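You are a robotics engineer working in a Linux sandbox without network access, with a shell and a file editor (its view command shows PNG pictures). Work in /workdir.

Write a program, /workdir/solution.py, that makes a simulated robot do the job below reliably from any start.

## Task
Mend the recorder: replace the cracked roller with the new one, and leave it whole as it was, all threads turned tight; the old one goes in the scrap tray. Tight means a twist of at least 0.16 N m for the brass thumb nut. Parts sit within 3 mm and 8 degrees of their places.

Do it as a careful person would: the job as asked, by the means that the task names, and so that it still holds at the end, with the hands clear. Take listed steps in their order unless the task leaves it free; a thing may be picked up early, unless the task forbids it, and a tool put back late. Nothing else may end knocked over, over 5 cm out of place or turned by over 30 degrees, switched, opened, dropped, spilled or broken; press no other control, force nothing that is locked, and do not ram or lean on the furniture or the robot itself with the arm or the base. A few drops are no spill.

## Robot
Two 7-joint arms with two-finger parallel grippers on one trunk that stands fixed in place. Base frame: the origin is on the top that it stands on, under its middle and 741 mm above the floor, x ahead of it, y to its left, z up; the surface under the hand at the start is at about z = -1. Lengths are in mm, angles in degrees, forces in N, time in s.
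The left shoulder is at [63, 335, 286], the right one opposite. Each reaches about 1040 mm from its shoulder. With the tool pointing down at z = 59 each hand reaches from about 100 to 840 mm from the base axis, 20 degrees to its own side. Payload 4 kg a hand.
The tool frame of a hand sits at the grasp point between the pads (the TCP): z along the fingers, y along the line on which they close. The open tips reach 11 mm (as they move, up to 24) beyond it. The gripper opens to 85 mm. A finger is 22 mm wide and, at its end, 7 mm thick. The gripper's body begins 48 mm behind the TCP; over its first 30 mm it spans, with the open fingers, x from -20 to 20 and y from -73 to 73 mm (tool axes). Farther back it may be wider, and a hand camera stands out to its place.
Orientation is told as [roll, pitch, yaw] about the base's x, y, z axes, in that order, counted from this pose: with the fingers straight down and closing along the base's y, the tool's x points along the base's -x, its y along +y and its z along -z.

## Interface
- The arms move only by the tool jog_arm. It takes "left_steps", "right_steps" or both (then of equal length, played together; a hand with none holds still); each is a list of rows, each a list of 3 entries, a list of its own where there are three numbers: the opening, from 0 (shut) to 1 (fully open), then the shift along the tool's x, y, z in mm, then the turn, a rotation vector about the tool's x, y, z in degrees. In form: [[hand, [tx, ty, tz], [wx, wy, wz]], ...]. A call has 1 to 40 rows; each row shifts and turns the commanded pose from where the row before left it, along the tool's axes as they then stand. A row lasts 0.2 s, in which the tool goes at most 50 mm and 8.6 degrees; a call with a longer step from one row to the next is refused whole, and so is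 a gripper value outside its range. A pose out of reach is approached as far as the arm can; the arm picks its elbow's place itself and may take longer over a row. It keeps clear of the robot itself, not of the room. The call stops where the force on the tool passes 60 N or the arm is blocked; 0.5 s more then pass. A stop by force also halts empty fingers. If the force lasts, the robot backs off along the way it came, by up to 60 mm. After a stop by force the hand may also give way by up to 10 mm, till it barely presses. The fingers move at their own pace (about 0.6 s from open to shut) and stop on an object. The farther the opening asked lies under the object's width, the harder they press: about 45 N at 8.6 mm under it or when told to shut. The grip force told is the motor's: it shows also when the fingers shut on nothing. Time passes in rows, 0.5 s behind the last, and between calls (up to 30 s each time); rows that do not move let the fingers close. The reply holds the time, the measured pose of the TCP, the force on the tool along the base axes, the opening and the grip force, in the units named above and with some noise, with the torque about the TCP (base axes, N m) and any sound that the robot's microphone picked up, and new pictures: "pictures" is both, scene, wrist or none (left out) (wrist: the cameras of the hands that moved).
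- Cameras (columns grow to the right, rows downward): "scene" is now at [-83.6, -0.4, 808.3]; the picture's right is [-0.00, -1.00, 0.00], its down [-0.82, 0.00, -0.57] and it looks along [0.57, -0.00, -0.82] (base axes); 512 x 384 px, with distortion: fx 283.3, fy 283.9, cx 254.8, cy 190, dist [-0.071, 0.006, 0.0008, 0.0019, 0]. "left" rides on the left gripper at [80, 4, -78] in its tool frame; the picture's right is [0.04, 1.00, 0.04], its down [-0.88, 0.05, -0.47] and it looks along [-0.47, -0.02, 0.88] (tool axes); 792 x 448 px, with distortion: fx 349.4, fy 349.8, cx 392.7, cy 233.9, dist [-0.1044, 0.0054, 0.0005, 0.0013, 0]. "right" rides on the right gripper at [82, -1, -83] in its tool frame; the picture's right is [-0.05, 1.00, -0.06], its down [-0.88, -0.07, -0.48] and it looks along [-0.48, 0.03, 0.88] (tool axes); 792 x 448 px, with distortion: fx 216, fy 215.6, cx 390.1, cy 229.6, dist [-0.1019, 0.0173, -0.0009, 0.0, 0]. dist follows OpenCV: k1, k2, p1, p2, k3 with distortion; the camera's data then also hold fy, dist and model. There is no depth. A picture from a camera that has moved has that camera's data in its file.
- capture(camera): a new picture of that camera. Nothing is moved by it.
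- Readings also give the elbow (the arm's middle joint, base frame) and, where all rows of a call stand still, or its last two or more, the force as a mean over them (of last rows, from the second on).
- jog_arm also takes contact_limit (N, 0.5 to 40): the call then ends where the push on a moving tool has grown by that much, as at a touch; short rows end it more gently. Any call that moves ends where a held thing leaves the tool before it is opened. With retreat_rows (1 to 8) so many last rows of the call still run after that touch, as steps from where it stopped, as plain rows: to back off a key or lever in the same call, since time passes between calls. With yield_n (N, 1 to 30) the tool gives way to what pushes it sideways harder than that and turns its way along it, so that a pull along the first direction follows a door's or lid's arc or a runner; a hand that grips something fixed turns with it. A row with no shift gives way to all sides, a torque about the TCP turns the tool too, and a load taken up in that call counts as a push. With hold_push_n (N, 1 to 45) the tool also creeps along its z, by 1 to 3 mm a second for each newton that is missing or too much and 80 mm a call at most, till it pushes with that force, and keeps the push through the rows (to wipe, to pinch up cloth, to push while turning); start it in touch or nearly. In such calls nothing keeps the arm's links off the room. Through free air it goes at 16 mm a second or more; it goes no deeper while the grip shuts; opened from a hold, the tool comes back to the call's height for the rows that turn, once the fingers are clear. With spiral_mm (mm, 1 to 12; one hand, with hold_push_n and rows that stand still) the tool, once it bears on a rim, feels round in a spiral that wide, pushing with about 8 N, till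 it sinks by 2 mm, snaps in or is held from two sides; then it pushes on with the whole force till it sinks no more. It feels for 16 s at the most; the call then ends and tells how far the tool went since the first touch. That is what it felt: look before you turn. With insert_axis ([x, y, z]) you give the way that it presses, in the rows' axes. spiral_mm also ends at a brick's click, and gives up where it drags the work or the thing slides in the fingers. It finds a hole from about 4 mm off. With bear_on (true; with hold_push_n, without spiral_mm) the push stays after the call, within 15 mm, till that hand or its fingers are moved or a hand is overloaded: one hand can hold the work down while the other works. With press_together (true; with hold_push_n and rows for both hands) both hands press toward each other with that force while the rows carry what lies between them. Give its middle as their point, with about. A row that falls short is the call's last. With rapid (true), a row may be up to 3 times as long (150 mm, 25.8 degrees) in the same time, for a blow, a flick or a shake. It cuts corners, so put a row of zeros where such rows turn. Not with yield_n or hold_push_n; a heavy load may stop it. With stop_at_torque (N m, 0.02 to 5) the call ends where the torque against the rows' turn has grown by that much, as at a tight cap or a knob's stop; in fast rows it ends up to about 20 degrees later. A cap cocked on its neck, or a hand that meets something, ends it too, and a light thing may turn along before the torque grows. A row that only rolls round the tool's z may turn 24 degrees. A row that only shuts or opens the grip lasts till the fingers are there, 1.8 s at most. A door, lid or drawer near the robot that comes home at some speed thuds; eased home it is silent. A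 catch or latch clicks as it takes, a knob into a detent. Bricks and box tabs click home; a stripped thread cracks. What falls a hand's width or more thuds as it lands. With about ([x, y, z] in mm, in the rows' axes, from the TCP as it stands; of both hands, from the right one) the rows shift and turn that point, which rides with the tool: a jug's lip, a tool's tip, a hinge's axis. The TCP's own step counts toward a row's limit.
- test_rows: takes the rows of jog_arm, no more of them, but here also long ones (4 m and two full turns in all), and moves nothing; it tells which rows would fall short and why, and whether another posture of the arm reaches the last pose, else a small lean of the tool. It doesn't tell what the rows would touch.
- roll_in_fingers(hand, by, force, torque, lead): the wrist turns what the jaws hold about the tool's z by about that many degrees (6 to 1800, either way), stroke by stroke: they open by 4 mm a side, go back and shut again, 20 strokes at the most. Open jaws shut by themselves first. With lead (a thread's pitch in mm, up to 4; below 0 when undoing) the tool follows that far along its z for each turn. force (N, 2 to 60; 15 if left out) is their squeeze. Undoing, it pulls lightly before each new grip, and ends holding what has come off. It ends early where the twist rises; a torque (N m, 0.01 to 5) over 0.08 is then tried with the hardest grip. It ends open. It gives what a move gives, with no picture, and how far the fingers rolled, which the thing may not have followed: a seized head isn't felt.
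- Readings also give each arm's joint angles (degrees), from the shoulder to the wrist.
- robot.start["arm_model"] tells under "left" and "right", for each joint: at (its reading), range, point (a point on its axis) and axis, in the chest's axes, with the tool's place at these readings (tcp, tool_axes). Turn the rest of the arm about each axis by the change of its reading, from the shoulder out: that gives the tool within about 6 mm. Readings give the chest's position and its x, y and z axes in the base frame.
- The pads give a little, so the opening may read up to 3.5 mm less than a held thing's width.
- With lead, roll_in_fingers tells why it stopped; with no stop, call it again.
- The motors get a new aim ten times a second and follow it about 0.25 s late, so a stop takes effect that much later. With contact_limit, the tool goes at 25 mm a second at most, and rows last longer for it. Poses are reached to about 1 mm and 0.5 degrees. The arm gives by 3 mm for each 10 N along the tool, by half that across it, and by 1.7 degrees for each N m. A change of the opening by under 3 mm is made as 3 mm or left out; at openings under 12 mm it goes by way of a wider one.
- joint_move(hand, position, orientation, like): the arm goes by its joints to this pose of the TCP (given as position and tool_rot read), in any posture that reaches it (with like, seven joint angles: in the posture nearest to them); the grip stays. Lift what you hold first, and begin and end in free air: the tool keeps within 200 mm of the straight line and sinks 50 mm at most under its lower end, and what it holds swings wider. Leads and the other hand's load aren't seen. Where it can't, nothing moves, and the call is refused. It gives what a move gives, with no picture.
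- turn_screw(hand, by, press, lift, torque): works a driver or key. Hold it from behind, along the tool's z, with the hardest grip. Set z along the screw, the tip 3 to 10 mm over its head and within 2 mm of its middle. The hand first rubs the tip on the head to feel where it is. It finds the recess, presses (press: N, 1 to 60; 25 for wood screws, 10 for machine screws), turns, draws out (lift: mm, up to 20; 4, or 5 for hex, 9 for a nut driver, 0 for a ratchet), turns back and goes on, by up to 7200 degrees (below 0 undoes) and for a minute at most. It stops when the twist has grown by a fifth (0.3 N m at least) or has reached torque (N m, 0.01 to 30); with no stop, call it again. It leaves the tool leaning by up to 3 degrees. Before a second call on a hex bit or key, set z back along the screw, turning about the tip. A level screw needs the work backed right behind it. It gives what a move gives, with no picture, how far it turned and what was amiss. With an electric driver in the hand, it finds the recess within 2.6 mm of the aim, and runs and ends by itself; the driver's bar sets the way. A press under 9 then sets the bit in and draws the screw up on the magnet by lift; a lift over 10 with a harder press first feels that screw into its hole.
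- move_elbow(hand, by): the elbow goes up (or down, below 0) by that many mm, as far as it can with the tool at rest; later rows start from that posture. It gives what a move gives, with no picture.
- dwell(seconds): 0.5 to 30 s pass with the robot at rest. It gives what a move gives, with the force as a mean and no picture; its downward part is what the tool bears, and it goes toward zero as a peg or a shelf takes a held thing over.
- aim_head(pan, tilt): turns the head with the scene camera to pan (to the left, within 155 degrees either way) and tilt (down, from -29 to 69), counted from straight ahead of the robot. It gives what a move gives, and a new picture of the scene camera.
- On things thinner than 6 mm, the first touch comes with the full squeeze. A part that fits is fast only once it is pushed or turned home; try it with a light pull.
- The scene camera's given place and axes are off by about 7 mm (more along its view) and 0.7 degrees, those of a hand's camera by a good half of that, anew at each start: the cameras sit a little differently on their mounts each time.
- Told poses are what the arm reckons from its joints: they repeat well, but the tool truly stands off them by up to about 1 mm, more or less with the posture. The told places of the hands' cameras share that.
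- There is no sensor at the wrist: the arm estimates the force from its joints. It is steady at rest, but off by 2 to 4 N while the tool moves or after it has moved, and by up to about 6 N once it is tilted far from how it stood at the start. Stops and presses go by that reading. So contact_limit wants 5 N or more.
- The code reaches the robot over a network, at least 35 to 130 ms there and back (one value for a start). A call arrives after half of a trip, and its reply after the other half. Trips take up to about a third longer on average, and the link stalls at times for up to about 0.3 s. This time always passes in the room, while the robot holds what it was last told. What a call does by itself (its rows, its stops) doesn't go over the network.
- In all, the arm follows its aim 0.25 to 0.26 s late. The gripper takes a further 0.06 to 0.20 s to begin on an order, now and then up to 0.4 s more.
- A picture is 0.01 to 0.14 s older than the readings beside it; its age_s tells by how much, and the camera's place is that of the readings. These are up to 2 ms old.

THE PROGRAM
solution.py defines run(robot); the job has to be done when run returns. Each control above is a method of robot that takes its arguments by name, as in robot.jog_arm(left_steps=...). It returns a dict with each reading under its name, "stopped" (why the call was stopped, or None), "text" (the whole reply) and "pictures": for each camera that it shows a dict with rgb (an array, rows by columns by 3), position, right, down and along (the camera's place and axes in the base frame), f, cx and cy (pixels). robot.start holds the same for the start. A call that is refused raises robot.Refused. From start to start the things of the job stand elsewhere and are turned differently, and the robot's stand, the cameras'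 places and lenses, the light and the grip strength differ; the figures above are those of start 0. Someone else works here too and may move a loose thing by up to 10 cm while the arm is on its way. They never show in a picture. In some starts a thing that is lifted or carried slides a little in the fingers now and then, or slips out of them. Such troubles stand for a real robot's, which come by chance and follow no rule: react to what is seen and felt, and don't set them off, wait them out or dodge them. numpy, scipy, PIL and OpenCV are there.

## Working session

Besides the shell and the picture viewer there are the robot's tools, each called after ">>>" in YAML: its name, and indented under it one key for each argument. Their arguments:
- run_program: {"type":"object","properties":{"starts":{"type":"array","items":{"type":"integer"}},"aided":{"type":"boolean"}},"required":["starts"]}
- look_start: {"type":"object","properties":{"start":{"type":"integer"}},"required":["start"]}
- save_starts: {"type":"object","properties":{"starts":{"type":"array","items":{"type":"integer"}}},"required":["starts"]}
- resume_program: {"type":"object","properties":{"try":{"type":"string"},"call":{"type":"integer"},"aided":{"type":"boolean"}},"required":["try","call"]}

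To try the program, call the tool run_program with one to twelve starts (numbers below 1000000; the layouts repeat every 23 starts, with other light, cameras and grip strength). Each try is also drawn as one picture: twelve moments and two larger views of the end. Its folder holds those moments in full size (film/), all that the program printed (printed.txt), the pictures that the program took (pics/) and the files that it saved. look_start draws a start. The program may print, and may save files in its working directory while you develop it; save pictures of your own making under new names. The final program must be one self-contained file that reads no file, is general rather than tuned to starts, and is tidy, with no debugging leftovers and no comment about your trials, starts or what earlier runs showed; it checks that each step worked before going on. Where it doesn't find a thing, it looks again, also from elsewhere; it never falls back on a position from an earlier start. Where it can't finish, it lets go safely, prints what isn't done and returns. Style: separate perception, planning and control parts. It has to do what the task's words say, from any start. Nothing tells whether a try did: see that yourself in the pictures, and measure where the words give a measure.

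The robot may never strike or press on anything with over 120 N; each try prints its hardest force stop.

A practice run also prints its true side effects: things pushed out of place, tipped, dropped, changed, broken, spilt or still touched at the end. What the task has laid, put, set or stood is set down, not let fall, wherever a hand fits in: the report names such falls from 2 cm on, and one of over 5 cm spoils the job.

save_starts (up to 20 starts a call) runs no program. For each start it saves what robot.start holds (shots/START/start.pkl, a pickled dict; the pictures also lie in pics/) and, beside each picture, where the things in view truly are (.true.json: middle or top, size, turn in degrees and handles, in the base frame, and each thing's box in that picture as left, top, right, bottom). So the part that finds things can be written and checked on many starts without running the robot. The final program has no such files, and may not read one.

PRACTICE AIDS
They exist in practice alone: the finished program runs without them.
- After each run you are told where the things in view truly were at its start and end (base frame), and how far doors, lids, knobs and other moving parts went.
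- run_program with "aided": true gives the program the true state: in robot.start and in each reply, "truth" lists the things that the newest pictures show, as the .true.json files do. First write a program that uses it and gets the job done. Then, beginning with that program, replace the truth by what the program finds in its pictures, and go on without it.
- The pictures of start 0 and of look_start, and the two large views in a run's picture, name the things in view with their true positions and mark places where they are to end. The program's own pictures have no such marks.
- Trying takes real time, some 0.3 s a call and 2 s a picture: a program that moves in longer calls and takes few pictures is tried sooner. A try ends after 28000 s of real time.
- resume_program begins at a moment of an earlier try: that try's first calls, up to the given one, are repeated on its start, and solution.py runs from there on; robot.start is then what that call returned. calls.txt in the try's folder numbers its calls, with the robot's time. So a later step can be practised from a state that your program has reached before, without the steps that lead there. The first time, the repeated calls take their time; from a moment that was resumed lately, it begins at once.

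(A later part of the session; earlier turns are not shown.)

>>> run_program:
  starts: [1,2,3,4,5,8,9,12,14,16,18,22]
  aided: true

```text
start 1: the program ran to its end; ended at 86 s after 59 calls; force stops 0; side effects: none; picture: runs/027_start1/film.png
truly, at the start (base frame, mm): new roller middle [624.0, 73.0, 10.0], turned -53.0 degrees; head cover middle [550.0, 172.0, 95.0], turned 86.0 degrees; brass thumb nut middle [546.0, 120.0, 121.0], turned 86.0 degrees; brass thumb nut middle [554.0, 225.0, 121.0], turned 86.0 degrees; reel scrap top [527.0, -148.0, 9.0], turned -150.0 degrees; recorder leaflet middle [221.0, 318.0, 121.0], turned 89.0 degrees; reel tape recorder middle [492.0, 177.0, 64.0], turned 86.0 degrees; recorder project board middle [509.0, 168.0, 6.0], turned 86.0 degrees; scrap tray middle [527.0, -148.0, 16.0], turned -150.0 degrees; tour t-shirt middle [256.0, -301.0, 28.0], its own corners (two of the hem, then the upper outer ends) [[236.0, -239.0, -5.0], [279.0, -293.0, -5.0], [237.0, -406.0, -5.0], [215.0, -322.0, -6.0]], the middle of its top edge [233.0, -315.0, 70.0], 17% lying open
truly, at the end (base frame, mm): new roller middle [624.0, 73.0, 10.0], turned -53.0 degrees; head cover middle [550.0, 172.0, 95.0], turned 86.0 degrees; brass thumb nut middle [546.0, 120.0, 121.0], turned 86.0 degrees; brass thumb nut middle [554.0, 225.0, 121.0], turned 86.0 degrees; reel scrap top [527.0, -148.0, 9.0], turned -150.0 degrees; recorder leaflet middle [221.0, 318.0, 121.0], turned 89.0 degrees; red patch plug middle [475.0, 573.0, 0.0], turned -13.0 degrees; red patch plug middle [411.0, 614.0, 0.0], turned 167.0 degrees; tour t-shirt middle [256.0, -301.0, 28.0], its own corners (two of the hem, then the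 upper outer ends) [[236.0, -239.0, -5.0], [279.0, -293.0, -5.0], [237.0, -406.0, -5.0], [215.0, -322.0, -6.0]], the middle of its top edge [233.0, -315.0, 70.0], 17% lying open; orange patch plug middle [394.0, 617.0, 0.0], turned 7.0 degrees; orange patch plug middle [316.0, 592.0, 0.0], turned -175.0 degrees; reel tape recorder middle [492.0, 177.0, 64.0], turned 86.0 degrees
left [212.  211.7] [ 84.5  -1.4 -84. ] 9 [ 0.27 -0.9  -0.57  0.42  0.08  0.02] [550.11 172.36 122.2 ] 85.51247881391076 1.0205658258875585 0.1595883364030811 [([550.0, 172.0, 95.0], [131.0, 45.0, 39.0], 86.0, [75.0, 115.0])]
touch 114.4
skip right 190.51247881391077
skip right 105.51247881391076
skip right 150.51247881391077
skip right 200.51247881391077
right [178.1 177.8] [ 86.1  -3.7 -82.7] 5 [-0.51  2.68  1.27  0.27  0.03 -0.16] [550.33 172.08 113.8 ] 85.5712859697716 1.0223463203864833 0.16211072785705485 [([550.0, 172.0, 95.0], [131.0, 45.0, 39.0], 86.0, [75.0, 115.0])]
skip right 175.5712859697716
real 84.34101986885071

start 2: the program ran to its end; ended at 101 s after 72 calls; force stops 0; side effects: none; picture: runs/027_start2/film.png
truly, at the start (base frame, mm): new roller middle [512.0, -191.0, 20.0], turned -63.0 degrees; head cover middle [546.0, 39.0, 102.0], turned 95.0 degrees; brass thumb nut middle [550.0, -15.0, 128.0], turned 95.0 degrees; brass thumb nut middle [541.0, 94.0, 128.0], turned 95.0 degrees; reel scrap top [405.0, -183.0, 12.0], turned 0.0 degrees; scrap tray middle [405.0, -183.0, 19.0], turned 0.0 degrees; reel tape recorder middle [485.0, 34.0, 70.0], turned 95.0 degrees; recorder leaflet middle [186.0, -22.0, 126.0], turned 92.0 degrees; tour t-shirt middle [265.0, -423.0, 31.0], its own corners (two of the hem, then the upper outer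 ends) [[244.0, -362.0, -2.0], [288.0, -415.0, -2.0], [248.0, -528.0, -2.0], [225.0, -445.0, -3.0]], the middle of its top edge [242.0, -438.0, 73.0], 17% lying open; recorder project board middle [510.0, 50.0, 9.0], turned 87.0 degrees
truly, at the end (base frame, mm): new roller middle [512.0, -191.0, 20.0], turned -63.0 degrees; head cover middle [546.0, 39.0, 102.0], turned 95.0 degrees; brass thumb nut middle [550.0, -15.0, 128.0], turned 95.0 degrees; brass thumb nut middle [541.0, 94.0, 128.0], turned 95.0 degrees; reel scrap top [405.0, -183.0, 12.0], turned 0.0 degrees; red patch plug middle [427.0, 496.0, 3.0], turned -174.0 degrees; red patch plug middle [463.0, 494.0, 3.0], turned -41.0 degrees; orange patch plug middle [388.0, 498.0, 3.0], turned -13.0 degrees; tour t-shirt middle [265.0, -423.0, 31.0], its own corners (two of the hem, then the upper outer ends) [[244.0, -362.0, -2.0], [288.0, -415.0, -2.0], [248.0, -528.0, -2.0], [225.0, -445.0, -3.0]], the middle of its top edge [242.0, -438.0, 73.0], 17% lying open; orange patch plug middle [352.0, 500.0, 3.0], turned -167.0 degrees; red patch lead middle [451.0, 604.0, -1.0]; orange patch lead middle [376.0, 608.0, -1.0]
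left [226.1 225.8] [ 82.01  -5.26 -83.6 ] 9 [-1.49  0.55  0.1   0.13 -0.33 -0.29] [545.89  39.2  124.06] 94.84758934792598 1.0651475570705857 0.22895022771086965 [([546.0, 39.0, 102.0], [137.0, 47.0, 41.0], 95.0, [81.0, 122.0])]
touch 121.80000000000001
no cover 115
right [257.  256.8] [ 77.6   2.2 -84. ] 8 [-4.82  2.32  2.58 -0.3  -0.22  0.08] [545.66  39.22 118.57] 94.79057217106497 1.0620247828875247 0.24019779262643362 [([546.0, 39.0, 102.0], [137.0, 47.0, 41.0], 95.0, [81.0, 122.0])]
touch 122.19999999999999
skip right 184.79057217106498
real 104.64211988449097

start 3: the program ran to its end; ended at 101 s after 70 calls; force stops 0; side effects: none; picture: runs/027_start3/film.png
truly, at the start (base frame, mm): new roller middle [566.0, -196.0, 22.0], turned 40.0 degrees; head cover middle [576.0, 57.0, 101.0], turned 103.0 degrees; brass thumb nut middle [588.0, 5.0, 127.0], turned 103.0 degrees; brass thumb nut middle [563.0, 108.0, 127.0], turned 103.0 degrees; reel scrap top [472.0, -212.0, 15.0], turned -80.0 degrees; reel tape recorder middle [519.0, 43.0, 70.0], turned 103.0 degrees; recorder leaflet middle [256.0, 39.0, 129.0], turned 87.0 degrees; recorder project board middle [541.0, 25.0, 11.0], turned 92.0 degrees; scrap tray middle [472.0, -212.0, 22.0], turned -80.0 degrees
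truly, at the end (base frame, mm): new roller middle [566.0, -196.0, 22.0], turned 40.0 degrees; head cover middle [576.0, 57.0, 101.0], turned 103.0 degrees; brass thumb nut middle [588.0, 5.0, 127.0], turned 103.0 degrees; brass thumb nut middle [563.0, 108.0, 127.0], turned 103.0 degrees; reel scrap top [472.0, -212.0, 15.0], turned -80.0 degrees; tour t-shirt middle [342.0, -469.0, 34.0], its own corners (two of the hem, then the upper outer ends) [[315.0, -410.0, 1.0], [364.0, -459.0, 1.0], [335.0, -575.0, 1.0], [304.0, -495.0, 0.0]], the middle of its top edge [321.0, -486.0, 76.0], 17% lying open; red patch plug middle [488.0, 465.0, 6.0], turned -11.0 degrees; red patch plug middle [393.0, 513.0, 6.0], turned 164.0 degrees; orange patch plug middle [355.0, 465.0, 6.0], turned 5.0 degrees; orange patch plug middle [303.0, 483.0, 6.0], turned 144.0 degrees; orange patch lead middle [358.0, 575.0, 2.0]; red patch lead middle [480.0, 588.0, 2.0]; scrap tray middle [472.0, -212.0, 22.0], turned -80.0 degrees
left [258.6 259. ] [ 81.31  -3.42 -79.11] 9 [-0.06  0.5   1.54 -0.1  -0.33 -0.08] [576.02  57.73 112.98] 103.38136979641003 1.0249255938050543 0.2535817653784199 [([576.0, 57.0, 101.0], [132.0, 45.0, 39.0], 103.0, [81.0, 120.0])]
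touch 120.4
skip right 123.38136979641003
right [241.6 241.7] [ 80.24   1.5  -79.06] 8 [-2.14 -1.01 -0.15 -0.8   0.01 -0.25] [575.39  56.67 122.01] 103.30400993046597 1.0292446218338023 2.1694374742485762 [([576.0, 56.0, 101.0], [132.0, 45.0, 39.0], 103.0, [81.0, 120.0])]
touch 120.1
skip right 193.30400993046595
real 101.16216135025024

start 4: the program ran to its end; ended at 103 s after 71 calls; force stops 0; side effects: none; picture: runs/027_start4/film.png
truly, at the start (base frame, mm): new roller middle [567.0, -285.0, 17.0], turned -56.0 degrees; head cover middle [564.0, -94.0, 105.0], turned 86.0 degrees; brass thumb nut middle [560.0, -148.0, 131.0], turned 86.0 degrees; brass thumb nut middle [568.0, -40.0, 131.0], turned 86.0 degrees; reel scrap top [419.0, -359.0, 15.0], turned 3.0 degrees; scrap tray middle [419.0, -359.0, 22.0], turned 3.0 degrees; tour t-shirt middle [290.0, -587.0, 35.0], its own corners (two of the hem, then the upper outer ends) [[267.0, -526.0, 1.0], [313.0, -578.0, 1.0], [276.0, -692.0, 1.0], [250.0, -610.0, 1.0]], the middle of its top edge [268.0, -602.0, 76.0], 17% lying open; reel tape recorder middle [503.0, -90.0, 73.0], turned 86.0 degrees; recorder leaflet middle [228.0, -65.0, 129.0], turned 81.0 degrees; recorder project board middle [524.0, -108.0, 12.0], turned 88.0 degrees
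truly, at the end (base frame, mm): new roller middle [567.0, -285.0, 17.0], turned -56.0 degrees; head cover middle [564.0, -94.0, 105.0], turned 86.0 degrees; brass thumb nut middle [560.0, -148.0, 131.0], turned 86.0 degrees; brass thumb nut middle [568.0, -40.0, 131.0], turned 86.0 degrees; reel scrap top [419.0, -359.0, 15.0], turned 3.0 degrees; scrap tray middle [419.0, -359.0, 22.0], turned 3.0 degrees; red patch lead middle [430.0, 453.0, 2.0]; orange patch lead middle [375.0, 447.0, 2.0]; red patch plug middle [455.0, 353.0, 7.0], turned 6.0 degrees; red patch plug middle [429.0, 335.0, 7.0], turned -4.0 degrees; orange patch plug middle [390.0, 336.0, 7.0], turned -10.0 degrees; tour t-shirt middle [290.0, -587.0, 35.0], its own corners (two of the hem, then the upper outer ends) [[267.0, -526.0, 1.0], [313.0, -578.0, 1.0], [276.0, -692.0, 1.0], [250.0, -610.0, 1.0]], the middle of its top edge [268.0, -602.0, 76.0], 17% lying open; orange patch plug middle [354.0, 337.0, 7.0], turned -169.0 degrees
skip left 245.64898040968833
left [243.8 244.7] [ 78.8   -0.84 -84.4 ] 8 [ 0.6  -0.94  0.02 -0.38 -0.11 -0.19] [563.38 -94.09 125.31] 85.67247111676586 1.0624578044977069 0.31700872210553743 [([564.0, -94.0, 105.0], [136.0, 47.0, 41.0], 86.0, [84.0, 125.0])]
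touch 125.19999999999999
right [219.6 220.4] [ 76.36   2.12 -82.14] 9 [-0.82  1.88 -0.2  -0.15 -0.04 -0.18] [563.85 -94.2  124.47] 85.66224316592879 1.0606098519242693 0.28211433589585 [([564.0, -94.0, 105.0], [136.0, 47.0, 41.0], 86.0, [84.0, 125.0])]
touch 124.80000000000001
real 107.33259773254395

start 5: the program ran to its end; ended at 102 s after 74 calls; force stops 0; side effects: none; picture: runs/027_start5/film.png
truly, at the start (base frame, mm): new roller middle [504.0, -164.0, 9.0], turned -3.0 degrees; head cover middle [561.0, 0.0, 93.0], turned 84.0 degrees; brass thumb nut middle [555.0, -52.0, 119.0], turned 84.0 degrees; brass thumb nut middle [567.0, 52.0, 119.0], turned 84.0 degrees; reel scrap top [406.0, -202.0, 8.0], turned 175.0 degrees; reel tape recorder middle [503.0, 6.0, 63.0], turned 84.0 degrees; scrap tray middle [406.0, -202.0, 15.0], turned 175.0 degrees; recorder project board middle [512.0, 3.0, 4.0], turned 87.0 degrees; recorder leaflet middle [186.0, 18.0, 115.0], turned 83.0 degrees; tour t-shirt middle [267.0, -471.0, 27.0], its own corners (two of the hem, then the upper outer ends) [[246.0, -410.0, -7.0], [290.0, -463.0, -7.0], [251.0, -576.0, -6.0], [227.0, -493.0, -7.0]], the middle of its top edge [245.0, -486.0, 69.0], 17% lying open
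truly, at the end (base frame, mm): new roller middle [504.0, -164.0, 9.0], turned -3.0 degrees; head cover middle [561.0, 0.0, 93.0], turned 84.0 degrees; brass thumb nut middle [555.0, -52.0, 119.0], turned 84.0 degrees; brass thumb nut middle [567.0, 52.0, 119.0], turned 84.0 degrees; reel scrap top [406.0, -202.0, 8.0], turned 175.0 degrees; red patch plug middle [429.0, 448.0, -1.0], turned -174.0 degrees; red patch plug middle [464.0, 446.0, -1.0], turned -39.0 degrees; orange patch plug middle [389.0, 450.0, -1.0], turned -12.0 degrees; tour t-shirt middle [267.0, -471.0, 27.0], its own corners (two of the hem, then the upper outer ends) [[246.0, -410.0, -7.0], [290.0, -463.0, -7.0], [251.0, -576.0, -6.0], [227.0, -493.0, -7.0]], the middle of its top edge [245.0, -486.0, 69.0], 17% lying open; orange patch plug middle [354.0, 452.0, -1.0], turned -168.0 degrees; red patch lead middle [452.0, 556.0, -5.0]; orange patch lead middle [377.0, 561.0, -5.0]; scrap tray middle [406.0, -202.0, 15.0], turned 175.0 degrees
left [210.8 211.5] [ 83.8   2.4 -78.2] 9 [ 2.35 -4.48  1.13 -0.34 -0.23 -0.27] [560.98   0.1  102.64] 83.80031291866723 1.0213194615074161 0.15053971303756833 [([561.0, 0.0, 93.0], [131.0, 45.0, 39.0], 84.0, [74.0, 113.0])]
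touch 112.80000000000001
right [202.3 202.7] [ 77.26  -5.18 -83.05] 9 [ 1.08  0.78  0.22 -0.64 -0.25  0.45] [561.23   0.89 113.66] 83.78980382005518 1.0230318995850762 0.48634555422732656 [([561.0, 0.0, 93.0], [131.0, 45.0, 39.0], 84.0, [74.0, 113.0])]
touch 112.1
skip right 173.78980382005517
real 105.0527675151825

start 8: the program ran to its end; ended at 100 s after 70 calls; force stops 0; side effects: none; picture: runs/027_start8/film.png
truly, at the start (base frame, mm): head cover middle [569.0, 24.0, 95.0], turned 85.0 degrees; brass thumb nut middle [565.0, -28.0, 121.0], turned 85.0 degrees; brass thumb nut middle [573.0, 75.0, 121.0], turned 85.0 degrees; reel scrap top [443.0, -193.0, 10.0], turned 147.0 degrees; scrap tray middle [443.0, -193.0, 17.0], turned 147.0 degrees; recorder leaflet middle [232.0, -61.0, 124.0], turned 92.0 degrees; tour t-shirt middle [318.0, -459.0, 30.0], its own corners (two of the hem, then the upper outer ends) [[291.0, -400.0, -4.0], [340.0, -448.0, -4.0], [311.0, -565.0, -3.0], [279.0, -484.0, -4.0]], the middle of its top edge [296.0, -475.0, 72.0], 17% lying open; reel tape recorder middle [512.0, 28.0, 65.0], turned 85.0 degrees; recorder project board middle [517.0, 36.0, 7.0], turned 92.0 degrees
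truly, at the end (base frame, mm): new roller middle [645.0, -57.0, 12.0], turned 79.0 degrees; head cover middle [569.0, 24.0, 95.0], turned 85.0 degrees; brass thumb nut middle [565.0, -28.0, 121.0], turned 85.0 degrees; brass thumb nut middle [573.0, 75.0, 121.0], turned 85.0 degrees; reel scrap top [443.0, -193.0, 10.0], turned 147.0 degrees; tour t-shirt middle [318.0, -459.0, 30.0], its own corners (two of the hem, then the upper outer ends) [[291.0, -400.0, -4.0], [340.0, -448.0, -4.0], [311.0, -565.0, -3.0], [279.0, -484.0, -4.0]], the middle of its top edge [296.0, -475.0, 72.0], 17% lying open; red patch plug middle [429.0, 472.0, 2.0], turned -28.0 degrees; red patch plug middle [393.0, 471.0, 2.0], turned -171.0 degrees; orange patch plug middle [354.0, 470.0, 2.0], turned -5.0 degrees; orange patch plug middle [318.0, 468.0, 2.0], turned -166.0 degrees; red patch lead middle [406.0, 581.0, -2.0]; orange patch lead middle [331.0, 579.0, -2.0]; scrap tray middle [443.0, -193.0, 17.0], turned 147.0 degrees
left [174.4 174.9] [ 79.4   -2.16 -82.2 ] 9 [-4.73  0.96  1.05 -0.18 -0.31  0.11] [569.26  24.04 116.18] 85.41409880440685 1.0093888526482864 0.18724170785639732 [([569.0, 24.0, 95.0], [130.0, 44.0, 39.0], 85.0, [76.0, 115.0])]
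touch 114.4
skip right 105.41409880440685
right [242.6 242.5] [ 83.1    1.85 -81.7 ] 8 [ 1.88 -3.03 -0.03  0.04 -0.39  0.27] [569.64  23.32 107.05] 85.40320894265692 1.0114690931680737 0.18340074412995505 [([569.0, 24.0, 95.0], [130.0, 44.0, 39.0], 85.0, [76.0, 115.0])]
touch 114.1
skip right 175.40320894265693
real 99.76748943328857

start 9: the program ran to its end; ended at 97 s after 71 calls; force stops 0; side effects: none; picture: runs/027_start9/film.png
truly, at the start (base frame, mm): new roller middle [527.0, -193.0, 15.0], turned 164.0 degrees; head cover middle [570.0, 32.0, 98.0], turned 90.0 degrees; brass thumb nut middle [570.0, -20.0, 123.0], turned 90.0 degrees; brass thumb nut middle [570.0, 84.0, 123.0], turned 90.0 degrees; reel scrap top [659.0, -183.0, 13.0], turned -110.0 degrees; recorder leaflet middle [211.0, 57.0, 128.0], turned 83.0 degrees; reel tape recorder middle [513.0, 32.0, 68.0], turned 90.0 degrees; scrap tray middle [659.0, -183.0, 20.0], turned -110.0 degrees; tour t-shirt middle [330.0, -444.0, 33.0], its own corners (two of the hem, then the upper outer ends) [[304.0, -385.0, -1.0], [353.0, -434.0, -1.0], [322.0, -550.0, -1.0], [292.0, -470.0, -1.0]], the middle of its top edge [309.0, -461.0, 75.0], 17% lying open; recorder project board middle [537.0, 47.0, 10.0], turned 91.0 degrees
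truly, at the end (base frame, mm): new roller middle [527.0, -193.0, 15.0], turned 164.0 degrees; head cover middle [570.0, 32.0, 98.0], turned 90.0 degrees; brass thumb nut middle [570.0, -20.0, 123.0], turned 90.0 degrees; brass thumb nut middle [570.0, 84.0, 123.0], turned 90.0 degrees; reel scrap top [659.0, -183.0, 13.0], turned -110.0 degrees; tour t-shirt middle [330.0, -444.0, 33.0], its own corners (two of the hem, then the upper outer ends) [[304.0, -385.0, -1.0], [353.0, -434.0, -1.0], [322.0, -550.0, -1.0], [292.0, -470.0, -1.0]], the middle of its top edge [309.0, -461.0, 75.0], 17% lying open; red patch plug middle [419.0, 486.0, 4.0], turned -168.0 degrees; red patch plug middle [455.0, 487.0, 4.0], turned -40.0 degrees; orange patch plug middle [379.0, 485.0, 4.0], turned -8.0 degrees; orange patch plug middle [344.0, 484.0, 4.0], turned -160.0 degrees; red patch lead middle [434.0, 594.0, 1.0]; orange patch lead middle [358.0, 593.0, 1.0]
left [231.9 231.5] [ 76.8   -2.83 -78.9 ] 9 [ 1.03  1.23 -1.72 -0.54 -0.84 -0.56] [569.84  31.85 111.99] 89.82841744095084 1.0090488061108507 0.40678170482838283 [([570.0, 32.0, 98.0], [130.0, 45.0, 39.0], 90.0, [79.0, 117.0])]
touch 117.30000000000001
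skip right 109.82841744095084
right [261.9 260.9] [ 79.21  -5.96 -82.  ] 8 [-0.96  0.51  2.07  0.11 -0.48  0.23] [569.7   32.   117.64] 89.6937744053898 1.010194240500841 0.2442585989557183 [([570.0, 32.0, 98.0], [130.0, 45.0, 39.0], 90.0, [79.0, 117.0])]
touch 117.1
skip right 179.6937744053898
real 101.56938171386719

start 12: the program ran to its end; ended at 103 s after 73 calls; force stops 0; side effects: none; picture: runs/027_start12/film.png
truly, at the start (base frame, mm): new roller middle [527.0, -248.0, 10.0], turned -169.0 degrees; head cover middle [572.0, -1.0, 98.0], turned 83.0 degrees; brass thumb nut middle [565.0, -56.0, 126.0], turned 83.0 degrees; brass thumb nut middle [578.0, 54.0, 126.0], turned 83.0 degrees; reel scrap top [439.0, -213.0, 8.0], turned -105.0 degrees; scrap tray middle [439.0, -213.0, 15.0], turned -105.0 degrees; red patch lead middle [465.0, 570.0, -5.0]; orange patch lead middle [390.0, 572.0, -5.0]; red patch plug middle [445.0, 460.0, -1.0], turned -173.0 degrees; red patch plug middle [481.0, 459.0, -1.0], turned -32.0 degrees; orange patch plug middle [406.0, 461.0, -1.0], turned -9.0 degrees; orange patch plug middle [370.0, 462.0, -1.0], turned -169.0 degrees; tour t-shirt middle [316.0, -463.0, 27.0], its own corners (two of the hem, then the upper outer ends) [[293.0, -403.0, -7.0], [339.0, -454.0, -7.0], [303.0, -568.0, -7.0], [276.0, -487.0, -7.0]], the middle of its top edge [294.0, -478.0, 69.0], 17% lying open; recorder leaflet middle [241.0, 23.0, 120.0], turned 94.0 degrees; reel tape recorder middle [511.0, 6.0, 66.0], turned 83.0 degrees
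truly, at the end (base frame, mm): new roller middle [527.0, -248.0, 10.0], turned -169.0 degrees; head cover middle [572.0, -1.0, 98.0], turned 83.0 degrees; brass thumb nut middle [565.0, -56.0, 126.0], turned 83.0 degrees; brass thumb nut middle [578.0, 54.0, 126.0], turned 83.0 degrees; reel scrap top [439.0, -213.0, 8.0], turned -105.0 degrees; tour t-shirt middle [316.0, -463.0, 27.0], its own corners (two of the hem, then the upper outer ends) [[293.0, -403.0, -7.0], [339.0, -454.0, -7.0], [303.0, -568.0, -7.0], [276.0, -487.0, -7.0]], the middle of its top edge [294.0, -478.0, 69.0], 17% lying open; red patch plug middle [445.0, 460.0, -1.0], turned -173.0 degrees; orange patch plug middle [406.0, 461.0, -1.0], turned -9.0 degrees; red patch plug middle [481.0, 459.0, -1.0], turned -32.0 degrees; orange patch plug middle [370.0, 462.0, -1.0], turned -169.0 degrees; red patch lead middle [465.0, 570.0, -5.0]; orange patch lead middle [390.0, 572.0, -5.0]; scrap tray middle [439.0, -213.0, 15.0], turned -105.0 degrees
left [247.  246.4] [ 83.9  -3.5 -83.7] 9 [ 3.77  0.14  1.16  0.11 -0.4   0.36] [571.94  -0.81 122.79] 83.30977580159708 1.0723322448941457 0.2016243115212464 [([572.0, -1.0, 98.0], [138.0, 47.0, 41.0], 83.0, [78.0, 119.0])]
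touch 119.0
right [241.6 240.8] [ 86.34  -5.9  -84.56] 9 [ 0.21 -2.48  1.2   0.12  0.05 -0.03] [571.71  -0.7  115.38] 83.25538841169778 1.0724383282532919 0.1894683290759153 [([572.0, -1.0, 98.0], [138.0, 47.0, 41.0], 83.0, [78.0, 119.0])]
touch 118.80000000000001
skip right 173.25538841169777
real 104.05619049072266

start 14: the program ran to its end; ended at 98 s after 70 calls; force stops 0; side effects: none; picture: runs/027_start14/film.png
truly, at the start (base frame, mm): new roller middle [527.0, -122.0, 19.0], turned -22.0 degrees; head cover middle [544.0, 76.0, 101.0], turned 109.0 degrees; brass thumb nut middle [561.0, 26.0, 127.0], turned 109.0 degrees; brass thumb nut middle [527.0, 126.0, 127.0], turned 109.0 degrees; reel scrap top [530.0, -237.0, 14.0], turned -32.0 degrees; reel tape recorder middle [489.0, 57.0, 70.0], turned 109.0 degrees; recorder leaflet middle [198.0, 64.0, 122.0], turned 92.0 degrees; recorder project board middle [494.0, 72.0, 11.0], turned 97.0 degrees; scrap tray middle [530.0, -237.0, 20.0], turned -32.0 degrees; tour t-shirt middle [335.0, -437.0, 34.0], its own corners (two of the hem, then the upper outer ends) [[303.0, -380.0, 0.0], [356.0, -425.0, 0.0], [337.0, -543.0, 0.0], [299.0, -466.0, 0.0]], the middle of its top edge [315.0, -455.0, 76.0], 17% lying open
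truly, at the end (base frame, mm): new roller middle [527.0, -122.0, 19.0], turned -22.0 degrees; head cover middle [544.0, 76.0, 101.0], turned 109.0 degrees; brass thumb nut middle [561.0, 26.0, 127.0], turned 109.0 degrees; brass thumb nut middle [527.0, 126.0, 127.0], turned 109.0 degrees; reel scrap top [530.0, -237.0, 14.0], turned -32.0 degrees; tour t-shirt middle [335.0, -437.0, 34.0], its own corners (two of the hem, then the upper outer ends) [[303.0, -380.0, 0.0], [356.0, -425.0, 0.0], [337.0, -543.0, 0.0], [299.0, -466.0, 0.0]], the middle of its top edge [315.0, -455.0, 76.0], 17% lying open; red patch plug middle [369.0, 501.0, 6.0], turned -28.0 degrees; red patch plug middle [334.0, 496.0, 6.0], turned -164.0 degrees; orange patch plug middle [295.0, 492.0, 6.0], turned -3.0 degrees; orange patch plug middle [259.0, 487.0, 6.0], turned -157.0 degrees; red patch lead middle [338.0, 607.0, 2.0]; scrap tray middle [530.0, -237.0, 20.0], turned -32.0 degrees; orange patch lead middle [263.0, 598.0, 2.0]
left [218.7 219.3] [ 84.4  -0.6 -80.3] 9 [ 2.19 -1.72 -2.5   0.02 -0.39 -0.12] [544.09  76.59 111.48] 108.8532237324497 1.0258882031782204 0.20823961070267913 [([544.0, 76.0, 101.0], [132.0, 45.0, 40.0], 109.0, [81.0, 121.0])]
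touch 120.19999999999999
skip right 128.8532237324497
right [216.9 216.6] [ 76.39  -4.23 -81.11] 8 [-4.32 -0.42 -0.26 -0.42 -0.37 -0.37] [544.05  76.26 127.34] 108.82790402424719 1.0222288204812775 2.358970258385915 [([544.0, 76.0, 101.0], [132.0, 45.0, 40.0], 109.0, [81.0, 121.0])]
touch 120.69999999999999
skip right 198.82790402424718
real 101.86554002761841

start 16: the program ran to its end; ended at 109 s after 75 calls; force stops 0; side effects: none; picture: runs/027_start16/film.png
truly, at the start (base frame, mm): new roller middle [563.0, -330.0, 17.0], turned 103.0 degrees; head cover middle [540.0, -42.0, 104.0], turned 87.0 degrees; brass thumb nut middle [537.0, -98.0, 131.0], turned 87.0 degrees; brass thumb nut middle [542.0, 13.0, 131.0], turned 87.0 degrees; reel scrap top [443.0, -301.0, 12.0], turned 41.0 degrees; reel tape recorder middle [478.0, -39.0, 71.0], turned 87.0 degrees; scrap tray middle [443.0, -301.0, 19.0], turned 41.0 degrees; recorder project board middle [514.0, -53.0, 9.0], turned 93.0 degrees; tour t-shirt middle [318.0, -549.0, 31.0], its own corners (two of the hem, then the upper outer ends) [[291.0, -490.0, -2.0], [340.0, -538.0, -2.0], [312.0, -655.0, -2.0], [280.0, -575.0, -3.0]], the middle of its top edge [297.0, -565.0, 73.0], 17% lying open; recorder leaflet middle [182.0, 35.0, 122.0], turned 90.0 degrees
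truly, at the end (base frame, mm): new roller middle [563.0, -330.0, 17.0], turned 103.0 degrees; head cover middle [540.0, -42.0, 104.0], turned 87.0 degrees; brass thumb nut middle [537.0, -98.0, 131.0], turned 87.0 degrees; brass thumb nut middle [542.0, 13.0, 131.0], turned 87.0 degrees; reel scrap top [443.0, -301.0, 12.0], turned 41.0 degrees; red patch plug middle [418.0, 392.0, 8.0], turned -2.0 degrees; tour t-shirt middle [318.0, -549.0, 31.0], its own corners (two of the hem, then the upper outer ends) [[291.0, -490.0, -2.0], [340.0, -538.0, -2.0], [312.0, -655.0, -2.0], [280.0, -575.0, -3.0]], the middle of its top edge [297.0, -565.0, 73.0], 17% lying open; red patch lead middle [435.0, 469.0, 0.0]; red patch plug middle [412.0, 361.0, 3.0], turned 153.0 degrees; orange patch lead middle [325.0, 459.0, -1.0]; orange patch plug middle [352.0, 353.0, 3.0], turned -143.0 degrees; scrap tray middle [443.0, -301.0, 19.0], turned 41.0 degrees; orange patch plug middle [299.0, 348.0, 3.0], turned -165.0 degrees
left [260.3 259.7] [ 81.3  -3.5 -82.6] 9 [-6.34  1.49  0.08  0.5   0.5   0.13] [538.52 -42.75 130.84] 86.76337816493205 1.048450849542357 4.901577155097083 [([540.0, -42.0, 104.0], [139.0, 48.0, 42.0], 87.0, [83.0, 124.0])]
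touch 124.30000000000001
right [245.  244.9] [ 77.9  -3.7 -80.7] 9 [ 8.74  3.57 -0.66 -0.15 -0.69 -0.41] [539.68 -43.13 122.36] 86.90901205213906 1.0806126887873748 0.23542095222145798 [([540.0, -42.0, 104.0], [139.0, 48.0, 42.0], 87.0, [83.0, 124.0])]
touch 124.4
real 108.50913047790527

start 18: the program ran to its end; ended at 71 s after 44 calls; force stops 0; side effects: none; picture: runs/027_start18/film.png
truly, at the start (base frame, mm): head cover middle [610.0, 156.0, 104.0], turned 86.0 degrees; brass thumb nut middle [607.0, 102.0, 130.0], turned 86.0 degrees; brass thumb nut middle [614.0, 210.0, 130.0], turned 86.0 degrees; reel scrap top [507.0, -146.0, 16.0], turned 22.0 degrees; recorder leaflet middle [270.0, 296.0, 128.0], turned 73.0 degrees; scrap tray middle [506.0, -147.0, 23.0], turned 22.0 degrees; tour t-shirt middle [285.0, -295.0, 34.0], its own corners (two of the hem, then the upper outer ends) [[268.0, -232.0, 0.0], [309.0, -288.0, 0.0], [262.0, -398.0, 0.0], [244.0, -314.0, 0.0]], the middle of its top edge [262.0, -308.0, 75.0], 17% lying open; reel tape recorder middle [550.0, 160.0, 72.0], turned 86.0 degrees
truly, at the end (base frame, mm): new roller middle [682.0, 88.0, 16.0], turned 124.0 degrees; head cover middle [610.0, 156.0, 104.0], turned 86.0 degrees; brass thumb nut middle [607.0, 102.0, 130.0], turned 86.0 degrees; brass thumb nut middle [614.0, 210.0, 130.0], turned 86.0 degrees; reel scrap top [507.0, -146.0, 16.0], turned 22.0 degrees; recorder leaflet middle [270.0, 296.0, 128.0], turned 73.0 degrees; tour t-shirt middle [285.0, -295.0, 34.0], its own corners (two of the hem, then the upper outer ends) [[268.0, -232.0, 0.0], [309.0, -288.0, 0.0], [262.0, -398.0, 0.0], [244.0, -314.0, 0.0]], the middle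 of its top edge [262.0, -308.0, 75.0], 17% lying open; red patch plug middle [557.0, 558.0, 5.0], turned -171.0 degrees; orange patch plug middle [385.0, 622.0, 5.0], turned -158.0 degrees; orange patch plug middle [454.0, 669.0, 5.0], turned 24.0 degrees; red patch lead middle [510.0, 675.0, 1.0]
left [215.2 214.9] [ 75.8  -0.9 -81.3] 9 [ 1.12  1.28  0.41  0.16 -0.23  0.25] [610.16 155.44 123.78] 86.18381610821642 1.057892602840533 0.6489952320295295 [([610.0, 156.0, 104.0], [136.0, 47.0, 41.0], 86.0, [83.0, 124.0])]
touch 123.6
skip right 191.18381610821643
skip right 106.18381610821642
skip right 106.18381610821642
skip right 151.18381610821643
skip right 201.18381610821643
skip right 246.18381610821643
skip right 196.18381610821643
few
real 69.56128358840942

start 22: the program ran to its end; ended at 105 s after 73 calls; force stops 0; side effects: none; picture: runs/027_start22/film.png
truly, at the start (base frame, mm): head cover middle [568.0, -49.0, 106.0], turned 75.0 degrees; brass thumb nut middle [554.0, -102.0, 133.0], turned 75.0 degrees; brass thumb nut middle [582.0, 5.0, 133.0], turned 75.0 degrees; reel scrap top [403.0, -256.0, 15.0], turned -6.0 degrees; scrap tray middle [403.0, -256.0, 22.0], turned -6.0 degrees; recorder leaflet middle [203.0, 9.0, 129.0], turned 100.0 degrees; tour t-shirt middle [272.0, -512.0, 34.0], its own corners (two of the hem, then the upper outer ends) [[251.0, -451.0, 1.0], [295.0, -504.0, 1.0], [255.0, -617.0, 1.0], [232.0, -534.0, 0.0]], the middle of its top edge [249.0, -526.0, 76.0], 17% lying open; reel tape recorder middle [509.0, -33.0, 74.0], turned 75.0 degrees; recorder project board middle [520.0, -40.0, 12.0], turned 86.0 degrees
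truly, at the end (base frame, mm): new roller middle [634.0, -113.0, 17.0], turned -21.0 degrees; head cover middle [568.0, -49.0, 106.0], turned 75.0 degrees; brass thumb nut middle [554.0, -102.0, 133.0], turned 75.0 degrees; brass thumb nut middle [582.0, 5.0, 133.0], turned 75.0 degrees; reel scrap top [403.0, -256.0, 15.0], turned -6.0 degrees; red patch plug middle [440.0, 405.0, 6.0], turned -175.0 degrees; orange patch plug middle [401.0, 407.0, 6.0], turned -12.0 degrees; red patch plug middle [475.0, 403.0, 6.0], turned -34.0 degrees; orange patch plug middle [365.0, 410.0, 6.0], turned -171.0 degrees; tour t-shirt middle [272.0, -512.0, 34.0], its own corners (two of the hem, then the upper outer ends) [[251.0, -451.0, 1.0], [295.0, -504.0, 1.0], [255.0, -617.0, 1.0], [232.0, -534.0, 0.0]], the middle of its top edge [249.0, -526.0, 76.0], 17% lying open; red patch lead middle [464.0, 514.0, 2.0]; orange patch lead middle [389.0, 519.0, 2.0]; scrap tray middle [403.0, -256.0, 22.0], turned -6.0 degrees
left [237.2 237.4] [ 75.44   3.36 -81.17] 9 [-1.66  6.54 -3.73 -0.36  0.08  0.15] [566.84 -49.28 133.3 ] 75.02240359256412 1.0478404809370139 3.7243231628094926 [([568.0, -49.0, 106.0], [139.0, 47.0, 42.0], 75.0, [85.0, 127.0])]
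touch 126.6
right [233.5 233.1] [ 76.46   3.26 -81.54] 9 [-1.4   0.97  0.44  0.09 -0.19  0.3 ] [569.03 -48.88 132.29] 75.24849551114559 1.078990665073361 0.25611367918671035 [([568.0, -49.0, 106.0], [139.0, 47.0, 42.0], 75.0, [85.0, 127.0])]
touch 126.9
skip right 165.2484955111456
real 104.44977045059204
```

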